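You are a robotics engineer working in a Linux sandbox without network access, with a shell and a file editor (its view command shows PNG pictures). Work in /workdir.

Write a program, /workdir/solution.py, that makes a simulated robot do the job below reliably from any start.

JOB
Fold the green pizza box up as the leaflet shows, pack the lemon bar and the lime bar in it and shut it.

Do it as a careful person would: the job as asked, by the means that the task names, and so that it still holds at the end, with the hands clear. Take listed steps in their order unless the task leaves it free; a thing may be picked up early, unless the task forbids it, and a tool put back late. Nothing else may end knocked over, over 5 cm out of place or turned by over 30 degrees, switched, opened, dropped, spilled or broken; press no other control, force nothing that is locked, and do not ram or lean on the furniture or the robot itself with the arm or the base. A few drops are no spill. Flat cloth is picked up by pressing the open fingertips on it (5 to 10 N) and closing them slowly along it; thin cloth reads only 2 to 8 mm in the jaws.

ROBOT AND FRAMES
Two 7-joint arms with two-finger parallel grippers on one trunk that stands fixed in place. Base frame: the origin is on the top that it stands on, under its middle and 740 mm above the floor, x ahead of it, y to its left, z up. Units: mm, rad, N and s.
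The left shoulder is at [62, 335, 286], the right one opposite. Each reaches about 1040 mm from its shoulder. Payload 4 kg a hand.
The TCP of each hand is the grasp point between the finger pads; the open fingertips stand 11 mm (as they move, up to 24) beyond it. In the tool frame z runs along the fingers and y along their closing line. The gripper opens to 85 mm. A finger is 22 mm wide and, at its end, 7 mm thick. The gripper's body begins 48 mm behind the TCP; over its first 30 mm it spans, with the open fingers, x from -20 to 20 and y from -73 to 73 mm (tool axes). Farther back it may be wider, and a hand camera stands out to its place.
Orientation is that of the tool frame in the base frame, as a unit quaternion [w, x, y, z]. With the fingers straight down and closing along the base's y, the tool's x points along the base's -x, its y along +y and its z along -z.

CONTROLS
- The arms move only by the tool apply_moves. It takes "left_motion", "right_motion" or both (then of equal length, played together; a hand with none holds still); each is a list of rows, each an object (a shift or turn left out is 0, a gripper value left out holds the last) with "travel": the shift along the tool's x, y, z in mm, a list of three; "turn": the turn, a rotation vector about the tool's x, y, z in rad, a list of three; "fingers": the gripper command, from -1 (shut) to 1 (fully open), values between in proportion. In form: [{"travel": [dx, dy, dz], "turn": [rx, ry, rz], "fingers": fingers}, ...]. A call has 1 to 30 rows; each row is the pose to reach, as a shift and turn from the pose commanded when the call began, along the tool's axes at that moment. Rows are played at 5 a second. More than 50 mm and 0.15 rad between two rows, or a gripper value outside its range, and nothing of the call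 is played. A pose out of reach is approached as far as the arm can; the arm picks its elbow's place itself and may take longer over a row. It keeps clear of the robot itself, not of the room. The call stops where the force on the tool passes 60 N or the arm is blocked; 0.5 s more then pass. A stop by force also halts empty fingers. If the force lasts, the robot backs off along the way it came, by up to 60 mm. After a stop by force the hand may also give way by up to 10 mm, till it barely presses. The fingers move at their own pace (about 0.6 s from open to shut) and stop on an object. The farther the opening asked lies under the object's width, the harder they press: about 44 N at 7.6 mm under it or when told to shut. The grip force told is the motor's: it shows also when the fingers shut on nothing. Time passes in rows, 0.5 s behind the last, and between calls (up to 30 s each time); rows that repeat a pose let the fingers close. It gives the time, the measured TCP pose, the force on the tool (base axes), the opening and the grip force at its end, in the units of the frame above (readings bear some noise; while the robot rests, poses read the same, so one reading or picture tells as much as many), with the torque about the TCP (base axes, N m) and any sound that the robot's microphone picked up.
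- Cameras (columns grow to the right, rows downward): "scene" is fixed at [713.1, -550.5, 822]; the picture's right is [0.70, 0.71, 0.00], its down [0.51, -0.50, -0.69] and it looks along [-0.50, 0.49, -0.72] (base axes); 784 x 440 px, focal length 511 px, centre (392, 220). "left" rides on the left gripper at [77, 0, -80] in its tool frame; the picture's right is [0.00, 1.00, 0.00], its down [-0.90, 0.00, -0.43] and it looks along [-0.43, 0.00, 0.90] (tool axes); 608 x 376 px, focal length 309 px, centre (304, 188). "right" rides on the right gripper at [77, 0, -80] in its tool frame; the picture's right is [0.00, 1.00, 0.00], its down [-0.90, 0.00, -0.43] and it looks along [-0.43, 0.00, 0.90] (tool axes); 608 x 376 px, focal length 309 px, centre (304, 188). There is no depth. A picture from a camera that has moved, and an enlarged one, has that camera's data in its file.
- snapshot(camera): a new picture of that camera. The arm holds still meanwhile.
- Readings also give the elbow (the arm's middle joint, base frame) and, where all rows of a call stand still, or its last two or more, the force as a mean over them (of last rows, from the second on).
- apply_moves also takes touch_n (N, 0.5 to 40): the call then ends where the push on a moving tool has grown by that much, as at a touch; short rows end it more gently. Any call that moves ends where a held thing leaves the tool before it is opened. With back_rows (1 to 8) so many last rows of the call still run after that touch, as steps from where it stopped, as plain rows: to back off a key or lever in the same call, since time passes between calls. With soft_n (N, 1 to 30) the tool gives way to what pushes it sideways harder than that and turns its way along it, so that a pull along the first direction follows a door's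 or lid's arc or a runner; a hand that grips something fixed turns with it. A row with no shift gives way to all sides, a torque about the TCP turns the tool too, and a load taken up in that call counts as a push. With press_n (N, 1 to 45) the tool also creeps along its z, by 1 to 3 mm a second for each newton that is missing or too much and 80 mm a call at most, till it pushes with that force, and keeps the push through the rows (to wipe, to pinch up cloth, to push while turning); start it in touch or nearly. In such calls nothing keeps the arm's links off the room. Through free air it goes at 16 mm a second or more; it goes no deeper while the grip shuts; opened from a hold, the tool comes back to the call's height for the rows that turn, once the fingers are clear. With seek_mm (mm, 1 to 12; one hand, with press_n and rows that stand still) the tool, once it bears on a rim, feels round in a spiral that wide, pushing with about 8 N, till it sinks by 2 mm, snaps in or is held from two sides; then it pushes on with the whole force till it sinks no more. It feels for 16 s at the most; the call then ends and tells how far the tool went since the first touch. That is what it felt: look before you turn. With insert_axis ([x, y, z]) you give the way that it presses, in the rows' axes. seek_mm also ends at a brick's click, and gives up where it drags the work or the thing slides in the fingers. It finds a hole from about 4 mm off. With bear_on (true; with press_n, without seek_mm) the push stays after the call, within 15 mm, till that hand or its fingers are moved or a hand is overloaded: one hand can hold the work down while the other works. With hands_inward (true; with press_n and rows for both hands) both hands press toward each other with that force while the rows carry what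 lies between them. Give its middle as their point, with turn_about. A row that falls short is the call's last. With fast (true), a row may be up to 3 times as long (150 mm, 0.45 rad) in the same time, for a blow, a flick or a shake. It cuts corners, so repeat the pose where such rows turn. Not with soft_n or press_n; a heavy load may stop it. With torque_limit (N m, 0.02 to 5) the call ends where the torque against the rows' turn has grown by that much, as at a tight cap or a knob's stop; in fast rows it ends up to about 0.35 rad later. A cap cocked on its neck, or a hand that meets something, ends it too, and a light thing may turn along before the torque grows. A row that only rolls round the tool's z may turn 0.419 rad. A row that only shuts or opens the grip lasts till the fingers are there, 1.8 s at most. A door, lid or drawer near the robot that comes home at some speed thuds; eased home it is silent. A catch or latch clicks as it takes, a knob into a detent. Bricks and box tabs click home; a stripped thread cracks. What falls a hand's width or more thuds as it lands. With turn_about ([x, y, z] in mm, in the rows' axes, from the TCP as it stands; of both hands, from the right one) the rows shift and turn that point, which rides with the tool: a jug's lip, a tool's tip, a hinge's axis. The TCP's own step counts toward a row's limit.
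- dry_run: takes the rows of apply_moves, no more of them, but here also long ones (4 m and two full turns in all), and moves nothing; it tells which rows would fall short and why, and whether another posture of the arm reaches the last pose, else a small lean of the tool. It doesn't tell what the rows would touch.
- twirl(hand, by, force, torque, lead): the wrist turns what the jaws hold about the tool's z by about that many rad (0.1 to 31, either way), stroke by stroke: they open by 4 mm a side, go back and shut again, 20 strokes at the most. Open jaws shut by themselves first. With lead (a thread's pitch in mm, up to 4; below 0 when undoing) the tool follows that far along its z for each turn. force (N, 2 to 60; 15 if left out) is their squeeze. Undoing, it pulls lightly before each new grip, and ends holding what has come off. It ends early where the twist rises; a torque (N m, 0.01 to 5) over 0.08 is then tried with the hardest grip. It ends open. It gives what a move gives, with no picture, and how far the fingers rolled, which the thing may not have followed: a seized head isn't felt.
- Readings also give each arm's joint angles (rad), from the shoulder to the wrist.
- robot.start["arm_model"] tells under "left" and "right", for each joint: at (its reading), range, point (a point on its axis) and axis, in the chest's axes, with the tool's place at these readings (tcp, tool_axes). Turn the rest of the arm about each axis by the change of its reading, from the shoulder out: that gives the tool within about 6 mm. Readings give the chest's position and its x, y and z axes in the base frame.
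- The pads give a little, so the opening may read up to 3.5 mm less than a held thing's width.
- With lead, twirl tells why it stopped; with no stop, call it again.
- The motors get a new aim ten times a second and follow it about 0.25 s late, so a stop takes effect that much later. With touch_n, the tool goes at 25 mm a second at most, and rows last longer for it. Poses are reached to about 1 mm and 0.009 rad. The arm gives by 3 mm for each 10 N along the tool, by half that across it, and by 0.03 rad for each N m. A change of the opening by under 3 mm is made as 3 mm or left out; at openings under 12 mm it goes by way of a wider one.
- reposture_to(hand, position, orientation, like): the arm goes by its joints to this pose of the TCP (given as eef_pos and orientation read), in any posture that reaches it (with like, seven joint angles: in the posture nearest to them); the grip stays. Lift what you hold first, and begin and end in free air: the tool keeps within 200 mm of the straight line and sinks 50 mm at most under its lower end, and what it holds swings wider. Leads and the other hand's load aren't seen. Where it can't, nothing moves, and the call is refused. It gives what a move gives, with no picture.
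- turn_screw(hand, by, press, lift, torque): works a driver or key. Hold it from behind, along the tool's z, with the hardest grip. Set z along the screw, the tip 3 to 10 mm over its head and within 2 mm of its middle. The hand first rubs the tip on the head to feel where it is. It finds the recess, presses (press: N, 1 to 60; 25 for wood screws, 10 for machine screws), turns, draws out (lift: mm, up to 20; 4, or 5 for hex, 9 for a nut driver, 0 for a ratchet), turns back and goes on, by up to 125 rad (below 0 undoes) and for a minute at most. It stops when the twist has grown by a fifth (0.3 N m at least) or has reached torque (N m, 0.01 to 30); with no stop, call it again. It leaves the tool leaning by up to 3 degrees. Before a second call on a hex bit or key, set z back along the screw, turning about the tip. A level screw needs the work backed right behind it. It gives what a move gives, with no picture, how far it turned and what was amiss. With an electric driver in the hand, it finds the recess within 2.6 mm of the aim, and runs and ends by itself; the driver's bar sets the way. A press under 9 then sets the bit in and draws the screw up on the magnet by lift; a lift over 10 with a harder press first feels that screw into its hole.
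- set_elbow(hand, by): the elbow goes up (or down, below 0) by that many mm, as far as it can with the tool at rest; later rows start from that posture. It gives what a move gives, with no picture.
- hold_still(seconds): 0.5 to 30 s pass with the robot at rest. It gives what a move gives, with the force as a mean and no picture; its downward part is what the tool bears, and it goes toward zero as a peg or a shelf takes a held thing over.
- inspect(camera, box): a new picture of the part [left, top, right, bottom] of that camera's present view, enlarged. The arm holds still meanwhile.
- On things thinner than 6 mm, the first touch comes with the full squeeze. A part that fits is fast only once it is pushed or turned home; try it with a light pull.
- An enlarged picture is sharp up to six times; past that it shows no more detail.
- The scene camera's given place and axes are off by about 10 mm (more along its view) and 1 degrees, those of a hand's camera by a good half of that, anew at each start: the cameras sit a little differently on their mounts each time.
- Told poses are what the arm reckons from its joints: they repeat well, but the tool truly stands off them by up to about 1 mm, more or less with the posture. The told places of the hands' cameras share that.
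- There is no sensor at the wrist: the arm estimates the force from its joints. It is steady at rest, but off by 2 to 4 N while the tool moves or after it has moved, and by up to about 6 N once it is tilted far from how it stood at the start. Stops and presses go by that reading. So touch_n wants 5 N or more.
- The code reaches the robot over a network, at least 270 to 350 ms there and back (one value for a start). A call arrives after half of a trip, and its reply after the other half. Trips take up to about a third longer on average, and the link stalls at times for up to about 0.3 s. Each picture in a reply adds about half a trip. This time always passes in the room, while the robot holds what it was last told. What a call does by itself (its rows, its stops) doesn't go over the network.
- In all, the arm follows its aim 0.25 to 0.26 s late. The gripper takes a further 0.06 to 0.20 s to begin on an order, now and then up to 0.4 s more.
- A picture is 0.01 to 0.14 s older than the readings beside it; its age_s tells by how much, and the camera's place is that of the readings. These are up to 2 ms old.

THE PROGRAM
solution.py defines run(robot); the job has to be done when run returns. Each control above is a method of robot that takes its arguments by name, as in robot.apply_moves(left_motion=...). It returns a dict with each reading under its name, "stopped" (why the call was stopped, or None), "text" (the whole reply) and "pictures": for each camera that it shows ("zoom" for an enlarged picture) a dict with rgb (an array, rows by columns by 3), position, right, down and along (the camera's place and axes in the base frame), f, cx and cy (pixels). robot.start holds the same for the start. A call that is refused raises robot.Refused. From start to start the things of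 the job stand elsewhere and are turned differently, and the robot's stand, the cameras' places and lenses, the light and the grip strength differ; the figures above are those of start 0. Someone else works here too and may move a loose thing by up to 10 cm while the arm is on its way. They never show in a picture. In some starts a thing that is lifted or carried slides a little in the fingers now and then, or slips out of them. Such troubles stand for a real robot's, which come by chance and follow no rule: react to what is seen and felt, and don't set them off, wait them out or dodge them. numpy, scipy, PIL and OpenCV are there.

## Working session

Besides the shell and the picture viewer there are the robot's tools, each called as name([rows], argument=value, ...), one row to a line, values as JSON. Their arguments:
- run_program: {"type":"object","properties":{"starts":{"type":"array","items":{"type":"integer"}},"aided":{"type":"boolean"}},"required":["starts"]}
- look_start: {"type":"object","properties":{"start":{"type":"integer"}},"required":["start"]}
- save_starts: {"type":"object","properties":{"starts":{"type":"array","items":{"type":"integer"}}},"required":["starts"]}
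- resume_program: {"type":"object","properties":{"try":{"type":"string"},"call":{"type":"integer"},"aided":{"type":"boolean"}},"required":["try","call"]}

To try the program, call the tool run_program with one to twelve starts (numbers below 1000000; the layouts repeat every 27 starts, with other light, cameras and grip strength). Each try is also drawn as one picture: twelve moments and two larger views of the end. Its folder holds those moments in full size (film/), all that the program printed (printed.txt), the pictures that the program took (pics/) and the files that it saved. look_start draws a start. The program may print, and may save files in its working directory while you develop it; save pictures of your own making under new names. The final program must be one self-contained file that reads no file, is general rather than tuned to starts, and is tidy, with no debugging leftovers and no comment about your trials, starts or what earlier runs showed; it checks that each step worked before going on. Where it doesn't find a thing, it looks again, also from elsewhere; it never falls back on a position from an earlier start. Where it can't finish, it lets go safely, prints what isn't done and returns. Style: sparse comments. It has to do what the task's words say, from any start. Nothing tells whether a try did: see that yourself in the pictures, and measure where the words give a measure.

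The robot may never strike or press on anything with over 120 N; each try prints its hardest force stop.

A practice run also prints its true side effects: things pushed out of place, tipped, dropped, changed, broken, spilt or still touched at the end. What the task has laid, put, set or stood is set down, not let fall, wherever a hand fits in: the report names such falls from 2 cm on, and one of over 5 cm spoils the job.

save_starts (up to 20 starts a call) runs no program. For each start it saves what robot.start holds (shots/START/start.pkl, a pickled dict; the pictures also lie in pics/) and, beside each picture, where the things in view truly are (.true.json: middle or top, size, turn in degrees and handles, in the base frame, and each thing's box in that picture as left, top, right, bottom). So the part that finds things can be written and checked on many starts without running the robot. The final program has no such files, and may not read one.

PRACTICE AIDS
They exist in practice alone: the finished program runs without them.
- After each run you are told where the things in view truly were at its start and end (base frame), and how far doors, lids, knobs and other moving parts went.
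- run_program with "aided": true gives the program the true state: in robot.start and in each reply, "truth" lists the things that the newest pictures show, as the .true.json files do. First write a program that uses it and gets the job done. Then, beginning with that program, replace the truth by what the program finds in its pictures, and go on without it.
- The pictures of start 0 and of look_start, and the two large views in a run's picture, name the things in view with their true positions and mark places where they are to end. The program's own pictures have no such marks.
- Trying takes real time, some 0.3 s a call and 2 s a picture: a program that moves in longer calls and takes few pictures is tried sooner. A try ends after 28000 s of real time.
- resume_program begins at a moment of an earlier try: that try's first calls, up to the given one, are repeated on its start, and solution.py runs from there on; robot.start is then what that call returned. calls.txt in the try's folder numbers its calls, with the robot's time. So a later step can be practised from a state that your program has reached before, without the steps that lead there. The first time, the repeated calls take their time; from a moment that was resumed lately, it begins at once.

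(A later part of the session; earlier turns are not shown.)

```bash
cd /workdir && cat src/d_jobs.py
```

```text
# ---------------------------------------------------------------- the steps of the job, in the box frame

HOVER = 144.0
SIDES, WINGS = ([(kind, sx) for sx in (-1, 1)] for kind in ("side", "wing"))
EARS = [("ear", sx, sy) for sx in (-1, 1) for sy in (-1, 1)]
SIDES_UP = {**dict.fromkeys(SIDES, 92), **dict.fromkeys(EARS, -35)}
EARS_IN = {**dict.fromkeys(SIDES, 89), **dict.fromkeys(EARS, 90)}
TRAY = {**EARS_IN, "front": 90, "rim": 81, "inner": 98}
LID_READY = {**TRAY, **dict.fromkeys(WINGS, 61), "flap": 100}
OPEN_BOX = {**LID_READY, "back": 40}
SHUT_BOX = {**LID_READY, **dict.fromkeys(WINGS, 88), "back": 90, "lid": 90}
HINGES = {name: (-60 if name in EARS else 0, 125) for name in PANELS if name != "floor"}


class Way(NamedTuple):
    """A manner in which one hand can play its part: key poses from hovering on, and what the step makes its rows from."""
    poses: list
    at: object
    cost: float
    line: float = 0.0
    footing: tuple = ()


def over(pose):
    return pose.raised(max(HOVER - pose.p[2], 50))


def toward(heading, length):
    return length * np.array([cos(heading), sin(heading)])


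def stances(leans):
    """Tool orientations that lean about one of their own axes only, so that the pads bear on a face or an edge."""
    for heading in range(0, 360, 45):
        yield tool(heading), 0.0
        for lean, way in itertools.product(leans, range(0, 360, 90)):
            yield tool(heading, toward(heading + way, lean)), (lean / 20) ** 2


def holders(places, angles, leans=(10, 18)):
    """Ways to press the card onto the table at one of the places (x, y, cost, line)."""
    walls = cKDTree(box_points(angles, 6))
    for (x, y, cost, line), (R, strain) in itertools.product(places, stances(leans)):
        q = tip_at(x, y, CARD, R)
        centres, radii = balls_of([q])
        if (walls.query(centres[0, 4:])[0] - radii[4:]).min() > 3:
            yield Way([over(q), q], q, cost + 0.6 * strain, line, (x, y, 0))


class Step:
    """parts: the ways for each hand; shapes: the box as it passes; result: the angles that it should leave;
    relapses: those that it may leave instead; watch: the hinges to look at afterwards, with the ranges to search."""
    result, relapses, watch, seen_from_afar = {}, (), {}, False

    def done(self, angles):
        return True

    def falls_back(self, angles):
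        """Whether the stage before has to be done again when this step has failed."""
        return False


class Fold(Step):
    """Lifts a panel by its edge and bends it well past upright, since the crease springs back."""

    def __init__(self, panel, hinge, length, before, bend, least, lines, holds):
        self.name, self.panel, self.hinge, self.length, self.bend, self.least = "folding up a " + (panel if panel == "flap" else panel[0]), panel, hinge, length, bend, least
        self.ears = [ear for ear in EARS if panel == ("side", ear[1])]
        self.shapes = [{**before, panel: a, **dict.fromkeys(self.ears, b)} for a, b in ((20, 0), (55, 0), (90, -40))]
        self.result = {panel: least + 6, **dict.fromkeys(self.ears, -35)}
        self.watch = {panel: (0, 112), **dict.fromkeys(self.ears, (-60, 5))}
        places = [(*place([u, v, 0], hinge)[:2], abs(v) / 120, v) for u, v in holds]
        self.parts = [list(self.workers(lines)), list(holders(places, {**before, **dict.fromkeys(SIDES, 92)}))]

    def workers(self, lines):
        for v, heading, lean in itertools.product(lines, (0, 180), (0, -10, 10, -19, 19)):
            def at(u, z, v=v, heading=heading, lean=lean):
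                R = tool(heading, (np.clip((z - 10 - u) / 3, 0, 10) * (z > 10), lean))
                return Pose([u, v, z + 6.5 * abs(sin(lean))] - R @ [-11 * cos(heading), 0, tip_reach(0)], R).placed(self.hinge)
            poses = [over(at(self.length + 5, 0)), at(self.length + 5, 0), at(-24, 3), at(*self.arc(80)), at(*self.arc(self.bend))]
            yield Way(poses, at, abs(v) / 150 + (lean / 18) ** 2, v)

    def arc(self, a):
        r = self.length - 9
        return r * cos(a) + 1.5 * sin(a), max(4, 1.5 + r * sin(a) - 1.5 * cos(a))

    def perform(self, angles, attempt, hand, holder):
        at, length, now = hand.at, self.length, angles.get(self.panel, 0)
        holder.hold(38)
        if now < 45:
            table = hand.feel_table(lambda z: at(-24, z)) - 0.4 * attempt
            hand.go(15, at(-24, 8), at(length + 5, 8), at(length + 5, table))
            depth = hand.push(lambda d: at(length - d, table), 12)
            r = length - depth
            hand.go(12, *[at(r * cos(a), r * sin(a) + table) for a in (10, 20, 30)], at(length + 5, 22), at(length + 5, table))
            stroke, bend = [at(r, table), at(r - 1, 6), at(r - 4, 12), at(r - 9, 19)], self.bend
        else:
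            hand.go(30, at(length + 5, 27))
            stroke, bend = [], self.bend + (6 if now > 0.8 * self.least else 0)
        hand.go(8, *stroke, *[at(*self.arc(a)) for a in np.linspace(42, bend, 11)])
        hand.arms.wait(5)
        hand.go(20, *[at(*self.arc(a)) for a in np.arange(bend - 25, 60, -25)], at(length - 5, 0.8 * length))

    def done(self, angles):
        return angles.get(self.panel, 0) >= self.least


class Ear(Step):
    """Sweeps an ear inward with the closed fingers, then sets its side upright again."""

    def __init__(self, panel):
        self.name, self.panel, (_, self.sx, self.sy) = "turning an ear in", panel, panel
        self.shapes, self.result, self.watch = [SIDES_UP, EARS_IN], {panel: 90, ("side", self.sx): 89}, {panel: (-60, 125)}
        places = [(-42 * self.sx, 0, 0, 0), (0, -45 * self.sy, 0, 0), (0, 200 if self.sy < 0 else -125, 0.2, 0)]
        self.parts = [list(self.workers()), list(holders(places, EARS_IN, (12,)))]

    def workers(self):
        mirror = np.array([self.sx, self.sy])
        for R, strain in stances((12,)):
            tip, root = (np.array([[x, y, z] for x in (-11, 11) for y in (-half, half)]) @ R[:2].T * mirror for half, z in ((6.5, 0), (14, -34)))
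            overhang = [(tip @ toward(a, 1)).min() - (root @ toward(a, 1)).min() for a in (15, 30, 45, 60)]

            def touch(point, normal, z, R=R, tip=tip, root=root):
                pads = np.r_[tip, tip + 0.85 * root.mean(0)]
                return tip_at(*mirror * (point + normal * (CARD / 2 - (pads @ normal).min())), z, R)

            def at(a, touch=touch):
                return touch([81, 78] + toward(a + 90, np.interp(a, [-40, 0], [36, 46])), toward(a, 1), np.interp(a, [-10, 60], [15, 25]))

            def push(u, z, touch=touch):
                return touch([SIDE_X + u, 45], toward(0, 1), z)
            poses = [over(at(-62)), at(-62), at(45), at(156), push(18, 63)]
            yield Way(poses, (at, push), strain + np.mean(np.maximum(overhang, 0)) / 3)

    def perform(self, angles, attempt, hand, holder):
        (at, push), now = hand.at, angles.get(self.panel, 0)
        holder.hold(32)
        start, bend = min(now - 27, 45), 155 + (7 if now > 70 else 0)
        hand.go(30, over(at(start)), at(start))
        hand.go(12, *[at(a) for a in np.linspace(start, bend, 14)])
        hand.arms.wait(3)
        hand.go(18, *[at(a) for a in (135, 115, 95, 75, 55)])
        hand.go(25, at(55).raised(45), push(18, 63), push(18, 33))
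        hand.go(10, push(-1, 33), push(-1, 33), push(-1, 33), push(18, 33))

    def done(self, angles):
        return angles.get(self.panel, 0) >= 84


class LiftFront(Step):
    """Takes the whole front flap off the table by friction on its side edge."""
    name, result, watch = "lifting the front wall", {"front": 20}, {"front": (0, 60)}
    shapes = [{**EARS_IN, "front": a} for a in (12, 50)]

    def __init__(self):
        ways = []
        for sx, heading, lean in itertools.product((-1, 1), (0, 180), (0, -8, 8, -14, 14)):
            def at(d, a, z=0.0, sx=sx, R=tool(heading, (0, lean)), edge=-11 * cos(heading)):
                return tip_at(71.6 + d, -END_Y - 92 * cos(a), z + 92 * sin(a), R, edge).mirrored(sx)
            ways.append(Way([over(at(8, 0)), at(8, 0), at(-18, 0), at(-6, 50)], at, (lean / 16) ** 2, 0, (50 * sx, -170, 0)))
        self.parts = [ways, list(holders([(0, -10, 0, 0), (0, 30, 0.3, 0)], EARS_IN))]

    def perform(self, angles, attempt, hand, holder):
        at = hand.at
        holder.hold(38)
        table = hand.feel_table(lambda z: at(-18, 0, z)) - 0.4 * attempt
        depth = 5 + 1.5 * attempt
        hand.go(12, at(-18, 0, 7), at(5, 0, 7), at(5, 0, table))
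        hand.go(6, at(1 - depth, 0, table))
        hand.go(11, *[at(-depth, a) for a in (10, 20, 35, 50)])
        hand.arms.wait(1.5)
        hand.go(20, at(8, 50))

    def done(self, angles):
        return angles.get("front", 0) >= 13


class Roll(Step):
    """Stands the front wall up, wipes its rim over and draws the inner wall down against the ears."""
    name, watch = "rolling the front wall over", {"front": (0, 0)}
    relapses = [dict(zip(("front", "rim", "inner"), curl)) for curl in ((54, 45, 63), (43, 45, 63), (32, 45, 63), (52, 35, 10), (50, 2, 2))]
    result, shapes = {"front": 90, "rim": 75, "inner": 104}, [{**EARS_IN, "front": a} for a in (20, 55)]
    DRAW = (-54, 54), (-44, 49), (-37, 44), (-31, 39), (-26, 34), (-22, 30), (-18, 27), (-16, 23), (-16, 17)

    def __init__(self):
        ways = []
        for x, heading, lean in itertools.product((-20, 20), (270, 90), (0, -8, 8)):
            def at(u, z, x=x, R=tool(heading, (lean, 0)), edge=11 * sin(heading)):
                return tip_at(x, -END_Y - u, z, R, edge)
            ways.append(Way([over(at(115, 0)), at(115, 15), at(0, 80), at(-60, 45), at(-19, 28)], at, (lean / 10) ** 2))
        self.parts = [ways, list(holders([(x, y, 0, 0) for x in (-30, 30) for y in (58, 170)], EARS_IN))]

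    def perform(self, angles, attempt, hand, holder):
        at = hand.at
        holder.hold(35)
        if angles.get("inner", 0) > 40:
            self.uncurl(hand)
        hand.go(30, at(115, 15))
        hand.go(10, *[at(108 * cos(a), 80 * sin(a)) for a in (18, 35, 45, 55, 65, 75, 85)], at(1.5, 80))
        hand.go(6, *[at(-1.5 * cos(a) - 28 * sin(a), 52.5 + 28 * cos(a) - 1.5 * sin(a)) for a in range(15, 76, 15)], at(-56, 64))
        hand.go(4, *[at(u, z) for u, z in self.DRAW])
        hand.arms.wait(3)
        hand.go(10, at(-42, 19), at(-60, 45))

    @staticmethod
    def uncurl(hand):
        """Strokes a wall that has sprung back flat again."""
        at = hand.at
        hand.go(30, over(at(-50, 0)), at(-50, 55))
        hand.go(8, at(2, 55), at(20, 35), at(45, 20), at(70, 7), at(80, 3))
        hand.arms.wait(4)
        hand.go(15, at(95, 30), at(115, 30))

    def done(self, angles):
        return angles["front"] > 80

    def falls_back(self, angles):
        return angles["front"] < 12


class Lock(Step):
    """Presses on the rim till both tabs have clicked into their slots."""
    name, result, shapes = "locking the front wall", {name: TRAY[name] for name in Roll.result}, [TRAY]
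    relapses = Roll.relapses[:3]

    def __init__(self):
        presses = [(lambda x, z, R=R: tip_at(x, 5 - END_Y, z, R), strain) for R, strain in stances((10,)) if abs(R[1, 2]) < 0.01]
        self.parts = [[Way([over(at(0, 50)), at(-40, 50), at(40, 50)], at, strain) for at, strain in presses]]
        self.clicks = self.rounds = 0

    def perform(self, angles, attempt, hand):
        for x in (0, -40, 40):
            hand.go(30, hand.at(x, 64))
            for z in range(52, 36, -3):
                self.clicks = hand.arms.heard.count("click")
                if self.clicks > 1 or hand.force()[2] > 30:
                    break
                hand.go(4, hand.at(x, z))
            hand.go(12, hand.at(x, 64))
            if self.clicks > 1:
                break
        self.rounds += 1

    def done(self, angles):
        return self.clicks > 1 or self.clicks > 0 and self.rounds > 1

    def falls_back(self, angles):
        return self.rounds > 0


@functools.cache
def pinches(wall):
    """Ways to hold a standing wall between the pads."""
    hinge = (0, 3.5 - END_Y, -90) if wall == "front" else (SIDE_X * wall[1], 0, 90 - 90 * wall[1])
    ways = []
    for v, heading, lean in itertools.product((-42, 0, 42), (90, 270), (0, -10, 10, -20, 20)):
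        q = Pose(np.array([0, v, 43.0]), tool(heading, (0, lean)), 30).placed(hinge)
        ways.append(Way([over(q), q], q, abs(v) / 200 + (lean / 22) ** 2))
    return ways


class RaiseBack(Step):
    """One hand tips the tray so that the other gets behind the lid's end and swings lid and back wall up."""
    name, result, watch = "raising the back wall", {"back": 40}, {"back": (0, 70)}
    seen_from_afar = True
    shapes = [{**LID_READY, "back": a} for a in (8, 30, 60, 90)]

    def __init__(self):
        ways = []
        for x, heading, lean in itertools.product((-20, 20), (90, 270), (0, -8, 8, -16, 16)):
            def at(u, z, x=x, R=tool(heading, (lean, 12)), edge=-11 * sin(heading)):
                return Pose(np.array([x, END_Y + u, z]) - R @ [edge, 0, tip_reach(0) - 14], R)
            ways.append(Way([over(at(225, 43)), at(225, 43), at(*self.arc(50)), at(*self.arc(95))], at, (lean / 20) ** 2))
        self.parts = [ways, pinches("front")]

    @staticmethod
    def arc(a):
        return 202 * cos(a) + 1.5 * sin(a), 1.5 + 202 * sin(a)

    def perform(self, angles, attempt, hand, holder):
        at, grip, foot = hand.at, holder.at.opened(2), np.array([0, -83, 0])
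        tipped = lambda a: Pose(foot + turn([a, 0, 0]) @ (grip.p - foot), turn([a, 0, 0]) @ grip.R, 2)
        holder.pinch()
        hand.go(30, at(225, 43))
        holder.go(5, *map(tipped, (3, 6, 9)))
        hand.go(6, at(198.5 - 1.5 * attempt, 43))
        holder.go(5, *map(tipped, (6, 3, 0)))
        hand.go(20, *[at(*self.arc(a)) for a in (18, 25, 35, 45, 55, 65, 75, 85, 95)])
        hand.arms.wait(5)
        hand.go(20, *[at(*self.arc(a)) for a in range(80, 29, -10)], at(215, 100))

    def done(self, angles):
        return angles.get("back", 0) > 25


def bar_grip(lean):
    """A way to hold a bar by its long sides, in its own frame."""
    q = tip_at(0, 0, 5, tool(0, (lean, 0)), w=46).opened(66)
    return Way([over(q), q], q, (lean / 22) ** 2)


def grip_strain(things, pose, spots):
    centres, radii = balls_of([pose])
    gap = things.query(place_all(centres[0], spots), distance_upper_bound=80)[0] - radii
    return strain(gap[:, 4:].min(1), 10) + strain(gap[:, :4].min(1) + 6, 6)


BAR_GRIPS = [bar_grip(lean) for lean in (0, -10, 10, -20, 20)]


class Pack(Step):
    """Sets a bar down in the tray; ways has each grip twice, half a turn apart."""
    name, shapes = "packing the bars", [OPEN_BOX]

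    def __init__(self, y):
        self.slot, box = np.array([0, y, 0.0]), cKDTree(box_points(OPEN_BOX, 8))

        def placed(way, turned):
            poses = [q.opened(54).raised(CARD).placed((0, y, turned)) for q in way.poses]
            return way._replace(poses=poses, cost=way.cost + grip_strain(box, poses[1], np.zeros((1, 3)))[0] / 2)
        self.ways = [[placed(way, turned) for turned in (0, 180)] for way in BAR_GRIPS]
        self.parts = [sum(self.ways, [])]

    def spot(self, box):
        return np.r_[place(self.slot, box)[:2], box[2]]

    def holds(self, box, bar):
        corners = unplace(place(bar_points(200), bar), box) - self.slot
        return (abs(corners[:, :2]) < [SIDE_X, BAR[1] / 2 + 16]).all()


def lid_point(back, lid, along, inward):
    """y and z of a point given along the lid from its hinge and inward from its plane."""
    return np.array([END_Y, CARD / 2]) + toward(back, WALL) + toward(back + lid, along) + toward(back + lid + 90, inward)


class LowerLid(Step):
    """Both hands squeeze the wings inward and carry the lid by them till they stick between the sides."""
    name, watch = "bringing the lid down", {"back": (30, 100), "lid": (0, 92)}
    result, seen_from_afar = {"back": 88, "lid": 60, **dict.fromkeys(WINGS, 88)}, True
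    shapes = [{**LID_READY, "back": a, "lid": b} for a, b in ((40, 0), (70, 0), (90, 40))]
    COURSE = ((50, 0, 0), (60, 0, 0), (70, 0, 0), (80, 5, 0), (88, 10, 0), (90, 20, 0), (90, 28, 5), (90, 36, 10), (90, 44, 12),
              (90, 52, 12), (90, 60, 12), (90, 68, 12), (90, 76, 12))

    def __init__(self):
        self.parts = [list(self.squeezers(sx)) for sx in (-1, 1)]

    def squeezers(self, sx):
        for heading, out, lean in itertools.product((0, 180), (12, 4), (0, -10, 10)):
            def at(x, back, lid, ahead=0, R=tool(heading, (out, lean)), edge=-11 * cos(heading)):
                y, z = lid_point(back, lid, 122, 24)
                return Pose(np.array([x, y - ahead, z]) - R @ [edge, 0, tip_reach(0)], R).mirrored(sx)
            poses = [at(110, 40, 0).raised(55), at(110, 40, 0), at(66, 40, 0), at(66, 90, 20), at(66, 90, 76, 12), at(95, 90, 76, 12)]
            yield Way(poses, at, (lean / 12) ** 2 + (12 - out) / 12)

    def perform(self, angles, attempt, *hands):
        def both(step, *course):
            hands[0].together(hands[1], step, *([hand.at(*point) for point in course] for hand in hands))

        back, lid = angles["back"], angles.get("lid", 0)
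        both(30, (110, back, lid))
        both(8, (66, back, lid))
        both(11, *[(66, *point) for point in self.COURSE if point[0] + point[1] > back + lid + 4])
        hands[0].arms.wait(5)
        both(8, (95, *self.COURSE[-1]))

    def done(self, angles):
        return angles.get("back", 0) + angles.get("lid", 0) > 135


class PressLid(Step):
    """Presses the lid home with one finger."""
    name, watch, shapes = "shutting the lid", {"lid": (20, 95)}, [SHUT_BOX]
    result, seen_from_afar = {name: SHUT_BOX[name] for name in ("back", "lid", *WINGS)}, True

    def __init__(self):
        ways = []
        for R, strain in stances((12,)):
            def at(a, R=R):
                y, z = lid_point(90, a, 122, -CARD / 2)
                return tip_at(0, y, z + 8 * cos(a), R)
            ways.append(Way([at(40).raised(20), at(60), at(92)], at, strain))
        self.parts = [ways]

    def perform(self, angles, attempt, hand):
        hand.touch(18, 8, *map(hand.at, (50, 62, 70, 76, 82, 87, 90, 92)))
        hand.arms.wait(5)
        hand.go(6, hand.pose().raised(12))

    def done(self, angles):
        return angles.get("back", 0) + angles.get("lid", 0) > 174

    def falls_back(self, angles):
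        return angles.get("back", 0) + angles.get("lid", 0) < 135


SIDE_HOLDS = [(-121, -50), (-121, 0), (-121, 50), (-85, -62), (-85, 62)]


def stages():
    """The leaflet's order; the steps of one stage may come in any order."""
    return [
        [Fold(("side", sx), (SIDE_X * sx, 0, 90 - 90 * sx), WALL, {}, 165, 86, (-50, 0, 50), SIDE_HOLDS) for sx in (-1, 1)],
        [Ear(ear) for ear in EARS],
        [LiftFront()], [Roll()], [Lock()],
        [Fold(("wing", sx), (LID_X * sx, 215, 90 - 90 * sx), FLAP, TRAY, 110, 52, sx * np.array([-20, 8, 35]), [(-112, v) for v in (-45, 0, 45)]) for sx in (-1, 1)],
        [Fold("flap", (0, FLAP_Y, 90), FLAP, {**LID_READY, "flap": 0}, 175, 96, (-35, 0, 35), [(-110, v) for v in (-35, 0, 35)])],
        [RaiseBack()], [Pack(44)], [Pack(-19)], [LowerLid()], [PressLid()],
    ]
```

```bash
cd /workdir && cat src/g_job.py
```

```text
# ---------------------------------------------------------------- the job

BARS = ("lemon", "lime")
SURVEYS = ([((140, 180, 500), 180), ((400, 150, 520), -90), ((330, 200, 460), 0), ((250, 430, 480), 90)],
           [((200, 600, 500), 90), ((480, 380, 500), 0), ((480, 150, 480), 0), ((230, 150, 560), -90)])
HALF_TURNS = np.array([[0, 0, 0], [0, 0, 180.0]])


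def low_points(shapes, ways, spots):
    """Where the box and the hands come down to a bar's height."""
    points = [box_points(shape, 20) for shape in shapes]
    for way in ways:
        centres, radii = balls_of(between(way.poses, 20))
        low = centres[..., 2] - radii < BAR[2] + 8
        points += [centres[low] + np.outer((low * radii)[low], [*toward(a, 1), 0]) for a in range(0, 360, 90)]
    points = np.vstack(points)
    return place_all(points[points[:, 2] < 45] * [1, 1, 0], np.array(spots)).reshape(-1, 3)


def moved(a, b):
    return norm(a[:2] - b[:2]) + 2 * abs(wrap(a[2] - b[2], 180))


class Job:
    """left: the steps still to do; bars: the spots of those not yet packed; unchecked: the step whose outcome is to be looked at."""

    def __init__(self, robot):
        self.arms, self.mounts, self.order = Arms(robot), Mounts(), stages()
        self.left, self.tries = frozenset(itertools.chain(*self.order)), collections.Counter()
        self.spot, self.angles, self.bars, self.packed, self.sought = None, {}, {}, [], set()
        self.pilot, self.unchecked, self.roles = None, None, {}

    def work(self):
        self.survey()
        for _ in range(100):
            try:
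                if self.unchecked:
                    self.review()
                if not self.left:
                    return
                self.advance()
            except (Trouble, self.arms.robot.Refused) as trouble:
                self.recover(trouble)

    def recover(self, trouble):
        self.tries["mishaps"] += 1
        if self.tries["mishaps"] > 15 or isinstance(trouble, DeadEnd):
            raise trouble
        self.shun(1)
        self.unchecked = self.unchecked or Step()

    def shun(self, cost):
        for hand, way in self.roles.items():
            self.room.shunned[hand, id(way.at)] += cost

    def review(self):
        step = self.unchecked
        self.let_go()
        self.look(step)
        if step.done(self.angles):
            self.left -= {step}
        else:
            self.shun(0.2)
            if step.falls_back(self.angles):
                self.left |= {earlier for before, stage in zip(self.order, self.order[1:]) if step in stage for earlier in before}
        for slot, name in itertools.product([s for s in self.left if isinstance(s, Pack)], list(self.bars)):
            if name in self.bars and slot.holds(self.spot, self.bars[name]) and self.angles.get("back", 0) > 25:
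                self.packed.append(unplace(place(bar_points(8), self.bars.pop(name)), self.spot))
                self.left -= {slot}
        self.unchecked, self.roles = None, {}

    def advance(self):
        for _, step, station, roles in self.plan.choices(self.left, self.spot, self.bars.values(), bool(self.walls())):
            if station is None:
                return self.pack(step) if isinstance(step, Pack) else self.do(step, roles)
            drag = self.find_drag(station)
            if drag:
                return self.drag(*drag)
        raise DeadEnd("the hands can't get at the box for " + self.plan.pending(self.left)[0].name)

    # ---- looking

    def shoot(self, hands=HANDS):
        balls = robot_balls(self.arms.last, {h: self.arms.pose(h) for h in HANDS})
        return [View(self.arms.robot.snapshot(camera=h)["pictures"][h], h, self.mounts.errors[HANDS.index(h)], balls) for h in hands]

    def survey(self):
        arms, views, tops = self.arms, [], {}
        for h, q in arms.aim.items():
            ups = [q.opened(0).raised(d) for d in range(0, max(1, int(410 - q.p[2])), 10)]
            tops[h] = [ups[0]] + [u for u in ups if arm_shape(h, u.p, u.R @ yaw(180))[3] > 20][-1:]
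        with contextlib.suppress(Trouble):
            arms.must(tops, 45)
        for tour in SURVEYS * 2:
            for point, heading in tour:
                poses = {h: lens_at(np.multiply(point, [1, SIDE[h], 1]), heading * SIDE[h]) for h in HANDS}
                if views:
                    arms.must({h: sweep(h, arms.aim[h], poses[h]) for h in HANDS}, 45)
                else:
                    for h in sorted(HANDS, key=lambda h: SIDE[h] * arms.aim[h].p[1]):
                        arms.reposture(h, poses[h])
                views = views[-10:] + self.shoot()
            if self.make_out(views):
                self.plan, self.pilot = Plan(self.room, self.spot, self.order), Pilot(arms, self.room)
                self.plan.reckon(self.bars.values())
                return self.note_things()
        raise DeadEnd("the flat box and both bars were not found")

    def make_out(self, views):
        spot = find_blank(views)
        if spot is None:
            return False
        fit = fit_box(views, self.mounts, spot, {}, reaches=(12, 12, 8, 5, 3, 2))
        self.spot = np.r_[fit.spot[:2], wrap(fit.spot[2] - 90) + 90]
        self.bars = {name: find_bar(views, name, (self.spot, {})) for name in BARS}
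        if fit.share < 0.5 or any(bar is None for bar in self.bars.values()):
            return False
        self.mounts.learn(fit)
        self.room = Room(views, self.spot, list(self.bars.values()))
        return True

    def note_things(self, without=None, shapes=()):
        box = np.vstack([box_points(shape, 8) for shape in shapes or [self.angles]] + self.packed)
        bars = [place(bar_points(8), spot) for name, spot in self.bars.items() if name != without]
        self.pilot.things = cKDTree(np.vstack([place(box, self.spot), *bars]))

    def stand_back(self, sight, elsewhere):
        goals = {}
        for hand in sorted(HANDS, key=lambda h: -SIDE[h] * sight[:, 1].mean()):
            goals[hand] = self.pilot.perch(hand, sight, list(goals.values()), elsewhere)
        self.pilot.bring(goals)

    def look(self, step=Step()):
        """Finds the box and the bars again, from other places too if need be; after a step also the hinges that it bent."""
        guesses = [{**self.angles, **outcome} for outcome in (step.result, *step.relapses) if outcome] + [self.angles]
        self.note_things(shapes=guesses)
        for attempt in range(step.seen_from_afar, 5):
            if attempt:
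                self.stand_back(place(box_points(guesses[0], 50), self.spot), attempt > 1)
            views = self.shoot()
            fit = study(views, self.mounts, self.spot, guesses, step.watch)
            if attempt and fit.share < 0.5:
                fit = study(views, self.mounts, search_box(views, self.spot, guesses[0]), guesses, step.watch if attempt < 3 else HINGES)
            if fit.share > 0.5 and fit.doubt < 4 and all(fit.blur[name] < 4 for name in step.watch):
                break
        if fit.share < 0.35 or fit.doubt > 6:
            raise Trouble("the box can't be made out")
        if fit.share > 0.6:
            self.mounts.learn(fit)
        self.spot, self.angles = fit.spot, fit.angles
        self.note_things()
        self.find_bars(views)

    def find_bars(self, views):
        box = self.spot, self.angles
        for attempt in range(5):
            for name, old in self.bars.items():
                spot = find_bar(views, name, box, old if attempt < 3 else None)
                if spot is None:
                    if max(in_sight(v, place(bar_points(), old), *box).mean() for v in views) > 0.9:
                        self.sought.add(name)
                elif name in self.sought or norm(spot[:2] - old[:2]) > 22:
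                    self.bars[name] = np.r_[spot[:2], old[2] + wrap(spot[2] - old[2], 180)]
                    self.sought.discard(name)
            if not self.sought:
                self.plan.reckon(self.bars.values())
                return self.note_things()
            self.stand_back(place(bar_points(40) * [2, 4, 1], self.bars[min(self.sought)]), attempt > 0)
            views = self.shoot()
        raise DeadEnd(f"the {min(self.sought)} bar is not to be found lying flat")

    def confirm_box(self):
        fit = fit_box(self.shoot(), self.mounts, self.spot, self.angles, reaches=(10, 6, 3))
        if self.tries[self.unchecked] < 3 and (fit.share < 0.3 or fit.doubt < 4 and moved(fit.spot, self.spot) > 9):
            raise Trouble("the box has been moved")

    # ---- folding and shifting

    def approach(self, roles, spot, busy):
        """Hovers for the ways, which are given at spot; tells whether everything still lies as it did."""
        self.roles, before = roles, [self.spot, *self.bars.values()]
        goals = {h: way.poses[0].placed(spot) for h, way in roles.items()}
        for hand in [h for h in HANDS if h not in roles]:
            goals[hand] = self.pilot.perch(hand, place(box_points(self.angles, 60), self.spot), [*goals.values(), *busy])
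        self.pilot.bring(goals)
        self.look()
        if max(map(moved, before, [self.spot, *self.bars.values()])) > 10:
            return False
        if any(norm(self.arms.aim[h].p - q.p) > 10 for h, q in goals.items()):
            self.pilot.bring(goals)
        return True

    def do(self, step, roles):
        if self.tries[step] > 4:
            raise DeadEnd(step.name + " does not work")
        if self.make_room(low_points(step.shapes, roles.values(), [self.spot])):
            return
        if self.approach(roles, self.spot, [q.placed(self.spot) for way in roles.values() for q in way.poses]):
            self.arms.rehearse({h: [q.placed(self.spot) for q in way.poses] for h, way in roles.items()})
            self.unchecked = step
            self.tries[step] += 1
            hands = [Hand(self.arms, h, way, self.spot, self.confirm_box) for h, way in roles.items()]
            step.perform(self.angles, self.tries[step] - 1, *hands)

    def walls(self):
        if self.angles.get("lid", 0) > 20:
            return []
        front = ["front"] if self.angles.get("front", 0) > 80 else []
        return front + [side for side in SIDES if abs(self.angles.get(side, 0) - 90) < 9 and not self.packed]

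    def find_drag(self, station):
        """Hand, way and the box's spots on a clear course to the station, or None."""
        options, box = [], cKDTree(box_points(self.angles, 8))
        for early in ((0, 0, 0), (1, 0, 0), (0, 1, 0), (0, 0, 1), (1, 1, 0)):
            corners = [self.spot, np.where(early, station, self.spot), station]
            spots = np.vstack([self.spot] + [np.linspace(a, b, int(moved(a, b) / 14) + 2)[1:] for a, b in zip(corners, corners[1:]) if moved(a, b)])
            gap = box_gap(self.room, [self.angles], spots)
            if gap.min() > min(0, gap[0] - 1):
                for wall, hand in itertools.product(self.walls(), HANDS):
                    for way in pinches(wall):
                        centres, radii = balls_of(way.poses)
                        rolls = arm_shape(hand, place_all(way.at.p, spots), yaw(spots[:, 2]) @ way.at.R)[2]
                        if np.ptp(rolls) < 180 and (box.query(centres[:, 6:])[0] - radii[6:]).min() > 2:
                            cost = way_cost(self.room, hand, way, spots)[0].max() + len(spots) / 10 + float(strain(max(gap.min(), 0), 15))
                            options.append((cost, hand, way, spots))
        cost, *drag = min(options, key=first, default=[np.inf])
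        return drag if cost < np.inf else None

    def drag(self, hand, way, spots):
        grip = way.at.opened(1).raised(1)
        if self.make_room(low_points([self.angles], [way], spots)):
            return
        if self.approach({hand: way}, self.spot, [grip.placed(spot) for spot in [*spots[::3], spots[-1]]]):
            self.unchecked = Step()
            Hand(self.arms, hand, way, self.spot, self.confirm_box).pinch()
            spots = spots + np.linspace(self.spot - spots[0], 0, len(spots))
            try:
                self.arms.must({hand: [grip.placed(spot) for spot in spots]}, 20)
            finally:
                self.spot = spots[norm(place_all(grip.p, spots) - self.arms.pose(hand).p).argmin()]

    # ---- the bars

    def make_room(self, points):
        """Puts a bar aside that lies among the points; tells whether there was one."""
        for name, spot in self.bars.items():
            if bar_gap(points, spot).min() < 14:
                if not self.park(name, points):
                    raise Trouble(f"the {name} bar is in the way")
                return True
        return False

    def outlook(self):
        """What the steps to come will sweep, and where the box will lie for each bar that is packed."""
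        left, spot, shape, swept, packing = self.left, self.spot, self.angles, [np.full((1, 3), 1e4)], []
        while any(isinstance(step, Pack) for step in left):
            choices = self.plan.choices(left, spot, self.bars.values(), left != self.left or bool(self.walls()))
            if not choices:
                break
            _, step, station, roles = choices[0]
            if station is not None:
                swept.append(low_points([shape], [], np.linspace(spot, station, 6)))
                spot = station
            swept.append(low_points(step.shapes, roles.values(), [spot]))
            packing += [(step, spot)] if isinstance(step, Pack) else []
            left, shape = left - {step}, step.shapes[-1]
        return np.vstack(swept), packing

    def grip_costs(self, spots, floor=0.0):
        """For each hand and each way to hold a bar: the cost for each of the spots, as it is and turned by half a turn."""
        spots, costs = (spots[:, None] + HALF_TURNS).reshape(-1, 3), {}
        for i, way in enumerate(BAR_GRIPS):
            way = way._replace(poses=[q.raised(floor) for q in way.poses])
            crowding = grip_strain(self.pilot.things, way.poses[1], spots)
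            for hand in HANDS:
                costs[hand, i] = (way_cost(self.room, hand, way, spots)[0] + crowding).reshape(-1, 2)
        return costs

    def pick_costs(self, name):
        self.note_things(without=name)
        return {key: cost[0] for key, cost in self.grip_costs(self.bars[name][None], bar_floor(self.bars[name], self.spot)).items()}

    def slot_costs(self, step, box):
        return {(hand, i): np.array([way_cost(self.room, hand, way, box[None])[0][0] for way in ways])
                for hand in HANDS for i, ways in enumerate(step.ways)}

    def park(self, name, points, for_packing=False):
        """Sets a bar down clear of the points, if it can be where it may stay till it is packed; tells whether it found a place."""
        swept, packing = self.outlook()
        picks = self.pick_costs(name)
        spots = np.mgrid[-60:500:20, -600:780:20, 0:180:30].reshape(3, -1).T.astype(float)
        spots = spots[self.room.support(spots) > 45]
        outline = place_all(bar_points(25) * [1, 1, 0], spots)
        gap = np.minimum(*(tree.query(outline, distance_upper_bound=60)[0] for tree in (cKDTree(points), self.pilot.things)))
        gap = np.minimum.reduce([gap - 24, self.room.gap(outline) - 16, self.room.support(outline) - 16]).min(1)
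        spots, outline, gap = spots[gap > 0], outline[gap > 0], gap[gap > 0]
        puts = self.grip_costs(spots)
        cost = np.interp(cKDTree(swept).query(outline, distance_upper_bound=60)[0].min(1), [20, 45], [4, 0])
        cost += strain(gap, 20) + norm(spots[:, :2] - self.bars[name][:2]) / 250
        for step, box in packing[:1] if for_packing else packing:
            onward = np.min([puts[key].min(1) + slot.min() for key, slot in self.slot_costs(step, box).items()], 0)
            cost += onward if for_packing else np.minimum(onward, 8) / len(packing)
        totals = {key: cost + picks[key].min() + puts[key].min(1) for key in puts}
        key = min(totals, key=lambda key: totals[key].min(initial=np.inf))
        if totals[key].min(initial=np.inf) < np.inf:
            k = totals[key].argmin()
            self.carry(name, *key, picks[key].argmin(), lambda: spots[k] + HALF_TURNS[puts[key][k].argmin()], 0)
            return True

    def pack(self, step):
        puts, options = self.slot_costs(step, self.spot), []
        for name, spot in self.bars.items():
            order = norm(step.spot(self.spot)[:2] - spot[:2]) / 400
            options += [(pick.min() + puts[key].min() + order, name, key, pick.argmin()) for key, pick in self.pick_costs(name).items()]
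        cost, name, key, k = min(options, key=first)
        self.tries[step] += 1
        if self.tries[step] > 9:
            raise DeadEnd(step.name + " does not work")
        if cost < np.inf:
            self.carry(name, *key, k, lambda: step.spot(self.spot) + HALF_TURNS[puts[key].argmin()], CARD)
        elif not any(self.park(name, low_points(step.shapes, [], [self.spot]), True) for name in list(self.bars)):
            self.plan.rule_out(step, self.spot)

    def carry(self, name, hand, i, k, goal, floor):
        """Carries a bar low over the table and sets it down; goal gives the spot."""
        arms, way = self.arms, BAR_GRIPS[i]
        source = lambda: self.bars[name] + HALF_TURNS[k]
        self.note_things()
        self.sought.add(name)
        if not self.approach({hand: way}, source(), [q.placed(spot) for spot in (source(), goal()) for q in way.poses]):
            return
        self.unchecked, grip = Step(), way.at.raised(bar_floor(source(), self.spot))
        self.sought.add(name)
        arms.must({hand: [grip.raised(36).placed(source())]}, 30)
        seen = find_bar(self.shoot([hand]), name, (self.spot, self.angles), source())
        if seen is None and self.tries[name] < 2 or seen is not None and moved(seen, source()) > 12:
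            self.tries[name] += 1
            return
        pick = grip.placed(source())
        arms.play({hand: between([arms.aim[hand], pick], 6)}, touch_n=6)
        if arms.aim[hand].p[2] > pick.p[2] + 4 or not arms.squeeze(hand, BAR[1]):
            raise Trouble(f"the {name} bar was missed")
        self.note_things(without=name)
        self.pilot.load = {hand: (np.r_[bar_points(18), bar_points(18) * [1, 1, 0]] - way.at.p) @ way.at.R}
        self.held = name, hand, pick.opened(arms.aim[hand].w)
        put = way.at.opened(arms.aim[hand].w).raised(floor).placed(goal())
        arms.must({hand: [arms.aim[hand].raised(18)]}, 10, carrying=True)
        self.pilot.bring({hand: put.raised(64 if floor else 18)}, free=[OTHER[hand]])
        self.set_down(put)

    def set_down(self, pose):
        arms, (name, hand, _) = self.arms, self.held
        if arms.holds(hand):
            arms.must({hand: [pose.raised(14)]}, 15, carrying=True)
            arms.play({hand: between([arms.aim[hand], pose], 4)}, carrying=True, touch_n=6)
        self.release()

    def release(self):
        name, hand, _ = self.held
        p, R, _ = self.arms.pose(hand)
        self.bars[name], self.pilot.load = np.r_[p[:2], angle_of(R[1, 1], -R[0, 1])], {}
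        self.arms.grip(hand, 54)

    def let_go(self):
        """Sets down what is held, and lifts the hands off the work."""
        arms = self.arms
        if self.pilot and self.pilot.load:
            _, hand, pick = self.held
            with contextlib.suppress(Trouble):
                if arms.holds(hand):
                    self.pilot.bring({hand: pick.raised(18)}, free=[OTHER[hand]])
                    self.set_down(pick)
            if self.pilot.load:
                self.release()
        for h in HANDS:
            if 0 < arms.aim[h].w < 30 or 30 < arms.aim[h].w < 54:
                arms.grip(h, 30 if arms.aim[h].w < 30 else 54)
        for hands in HANDS, HANDS[:1], HANDS[1:]:
            with contextlib.suppress(Trouble):
                arms.rise([h for h in hands if arms.aim[h].p[2] < HOVER - 20], HOVER)


def run(robot):
    job = Job(robot)
    try:
        job.work()
    except (Trouble, robot.Refused) as trouble:
        print("Stopped:", trouble)
    with contextlib.suppress(Trouble, robot.Refused):
        job.let_go()
    if job.left:
        print("Not done:", ", ".join(dict.fromkeys(step.name for stage in job.order for step in stage if step in job.left)))
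    else:
        print("The box is folded, holds both bars and is shut.")
```

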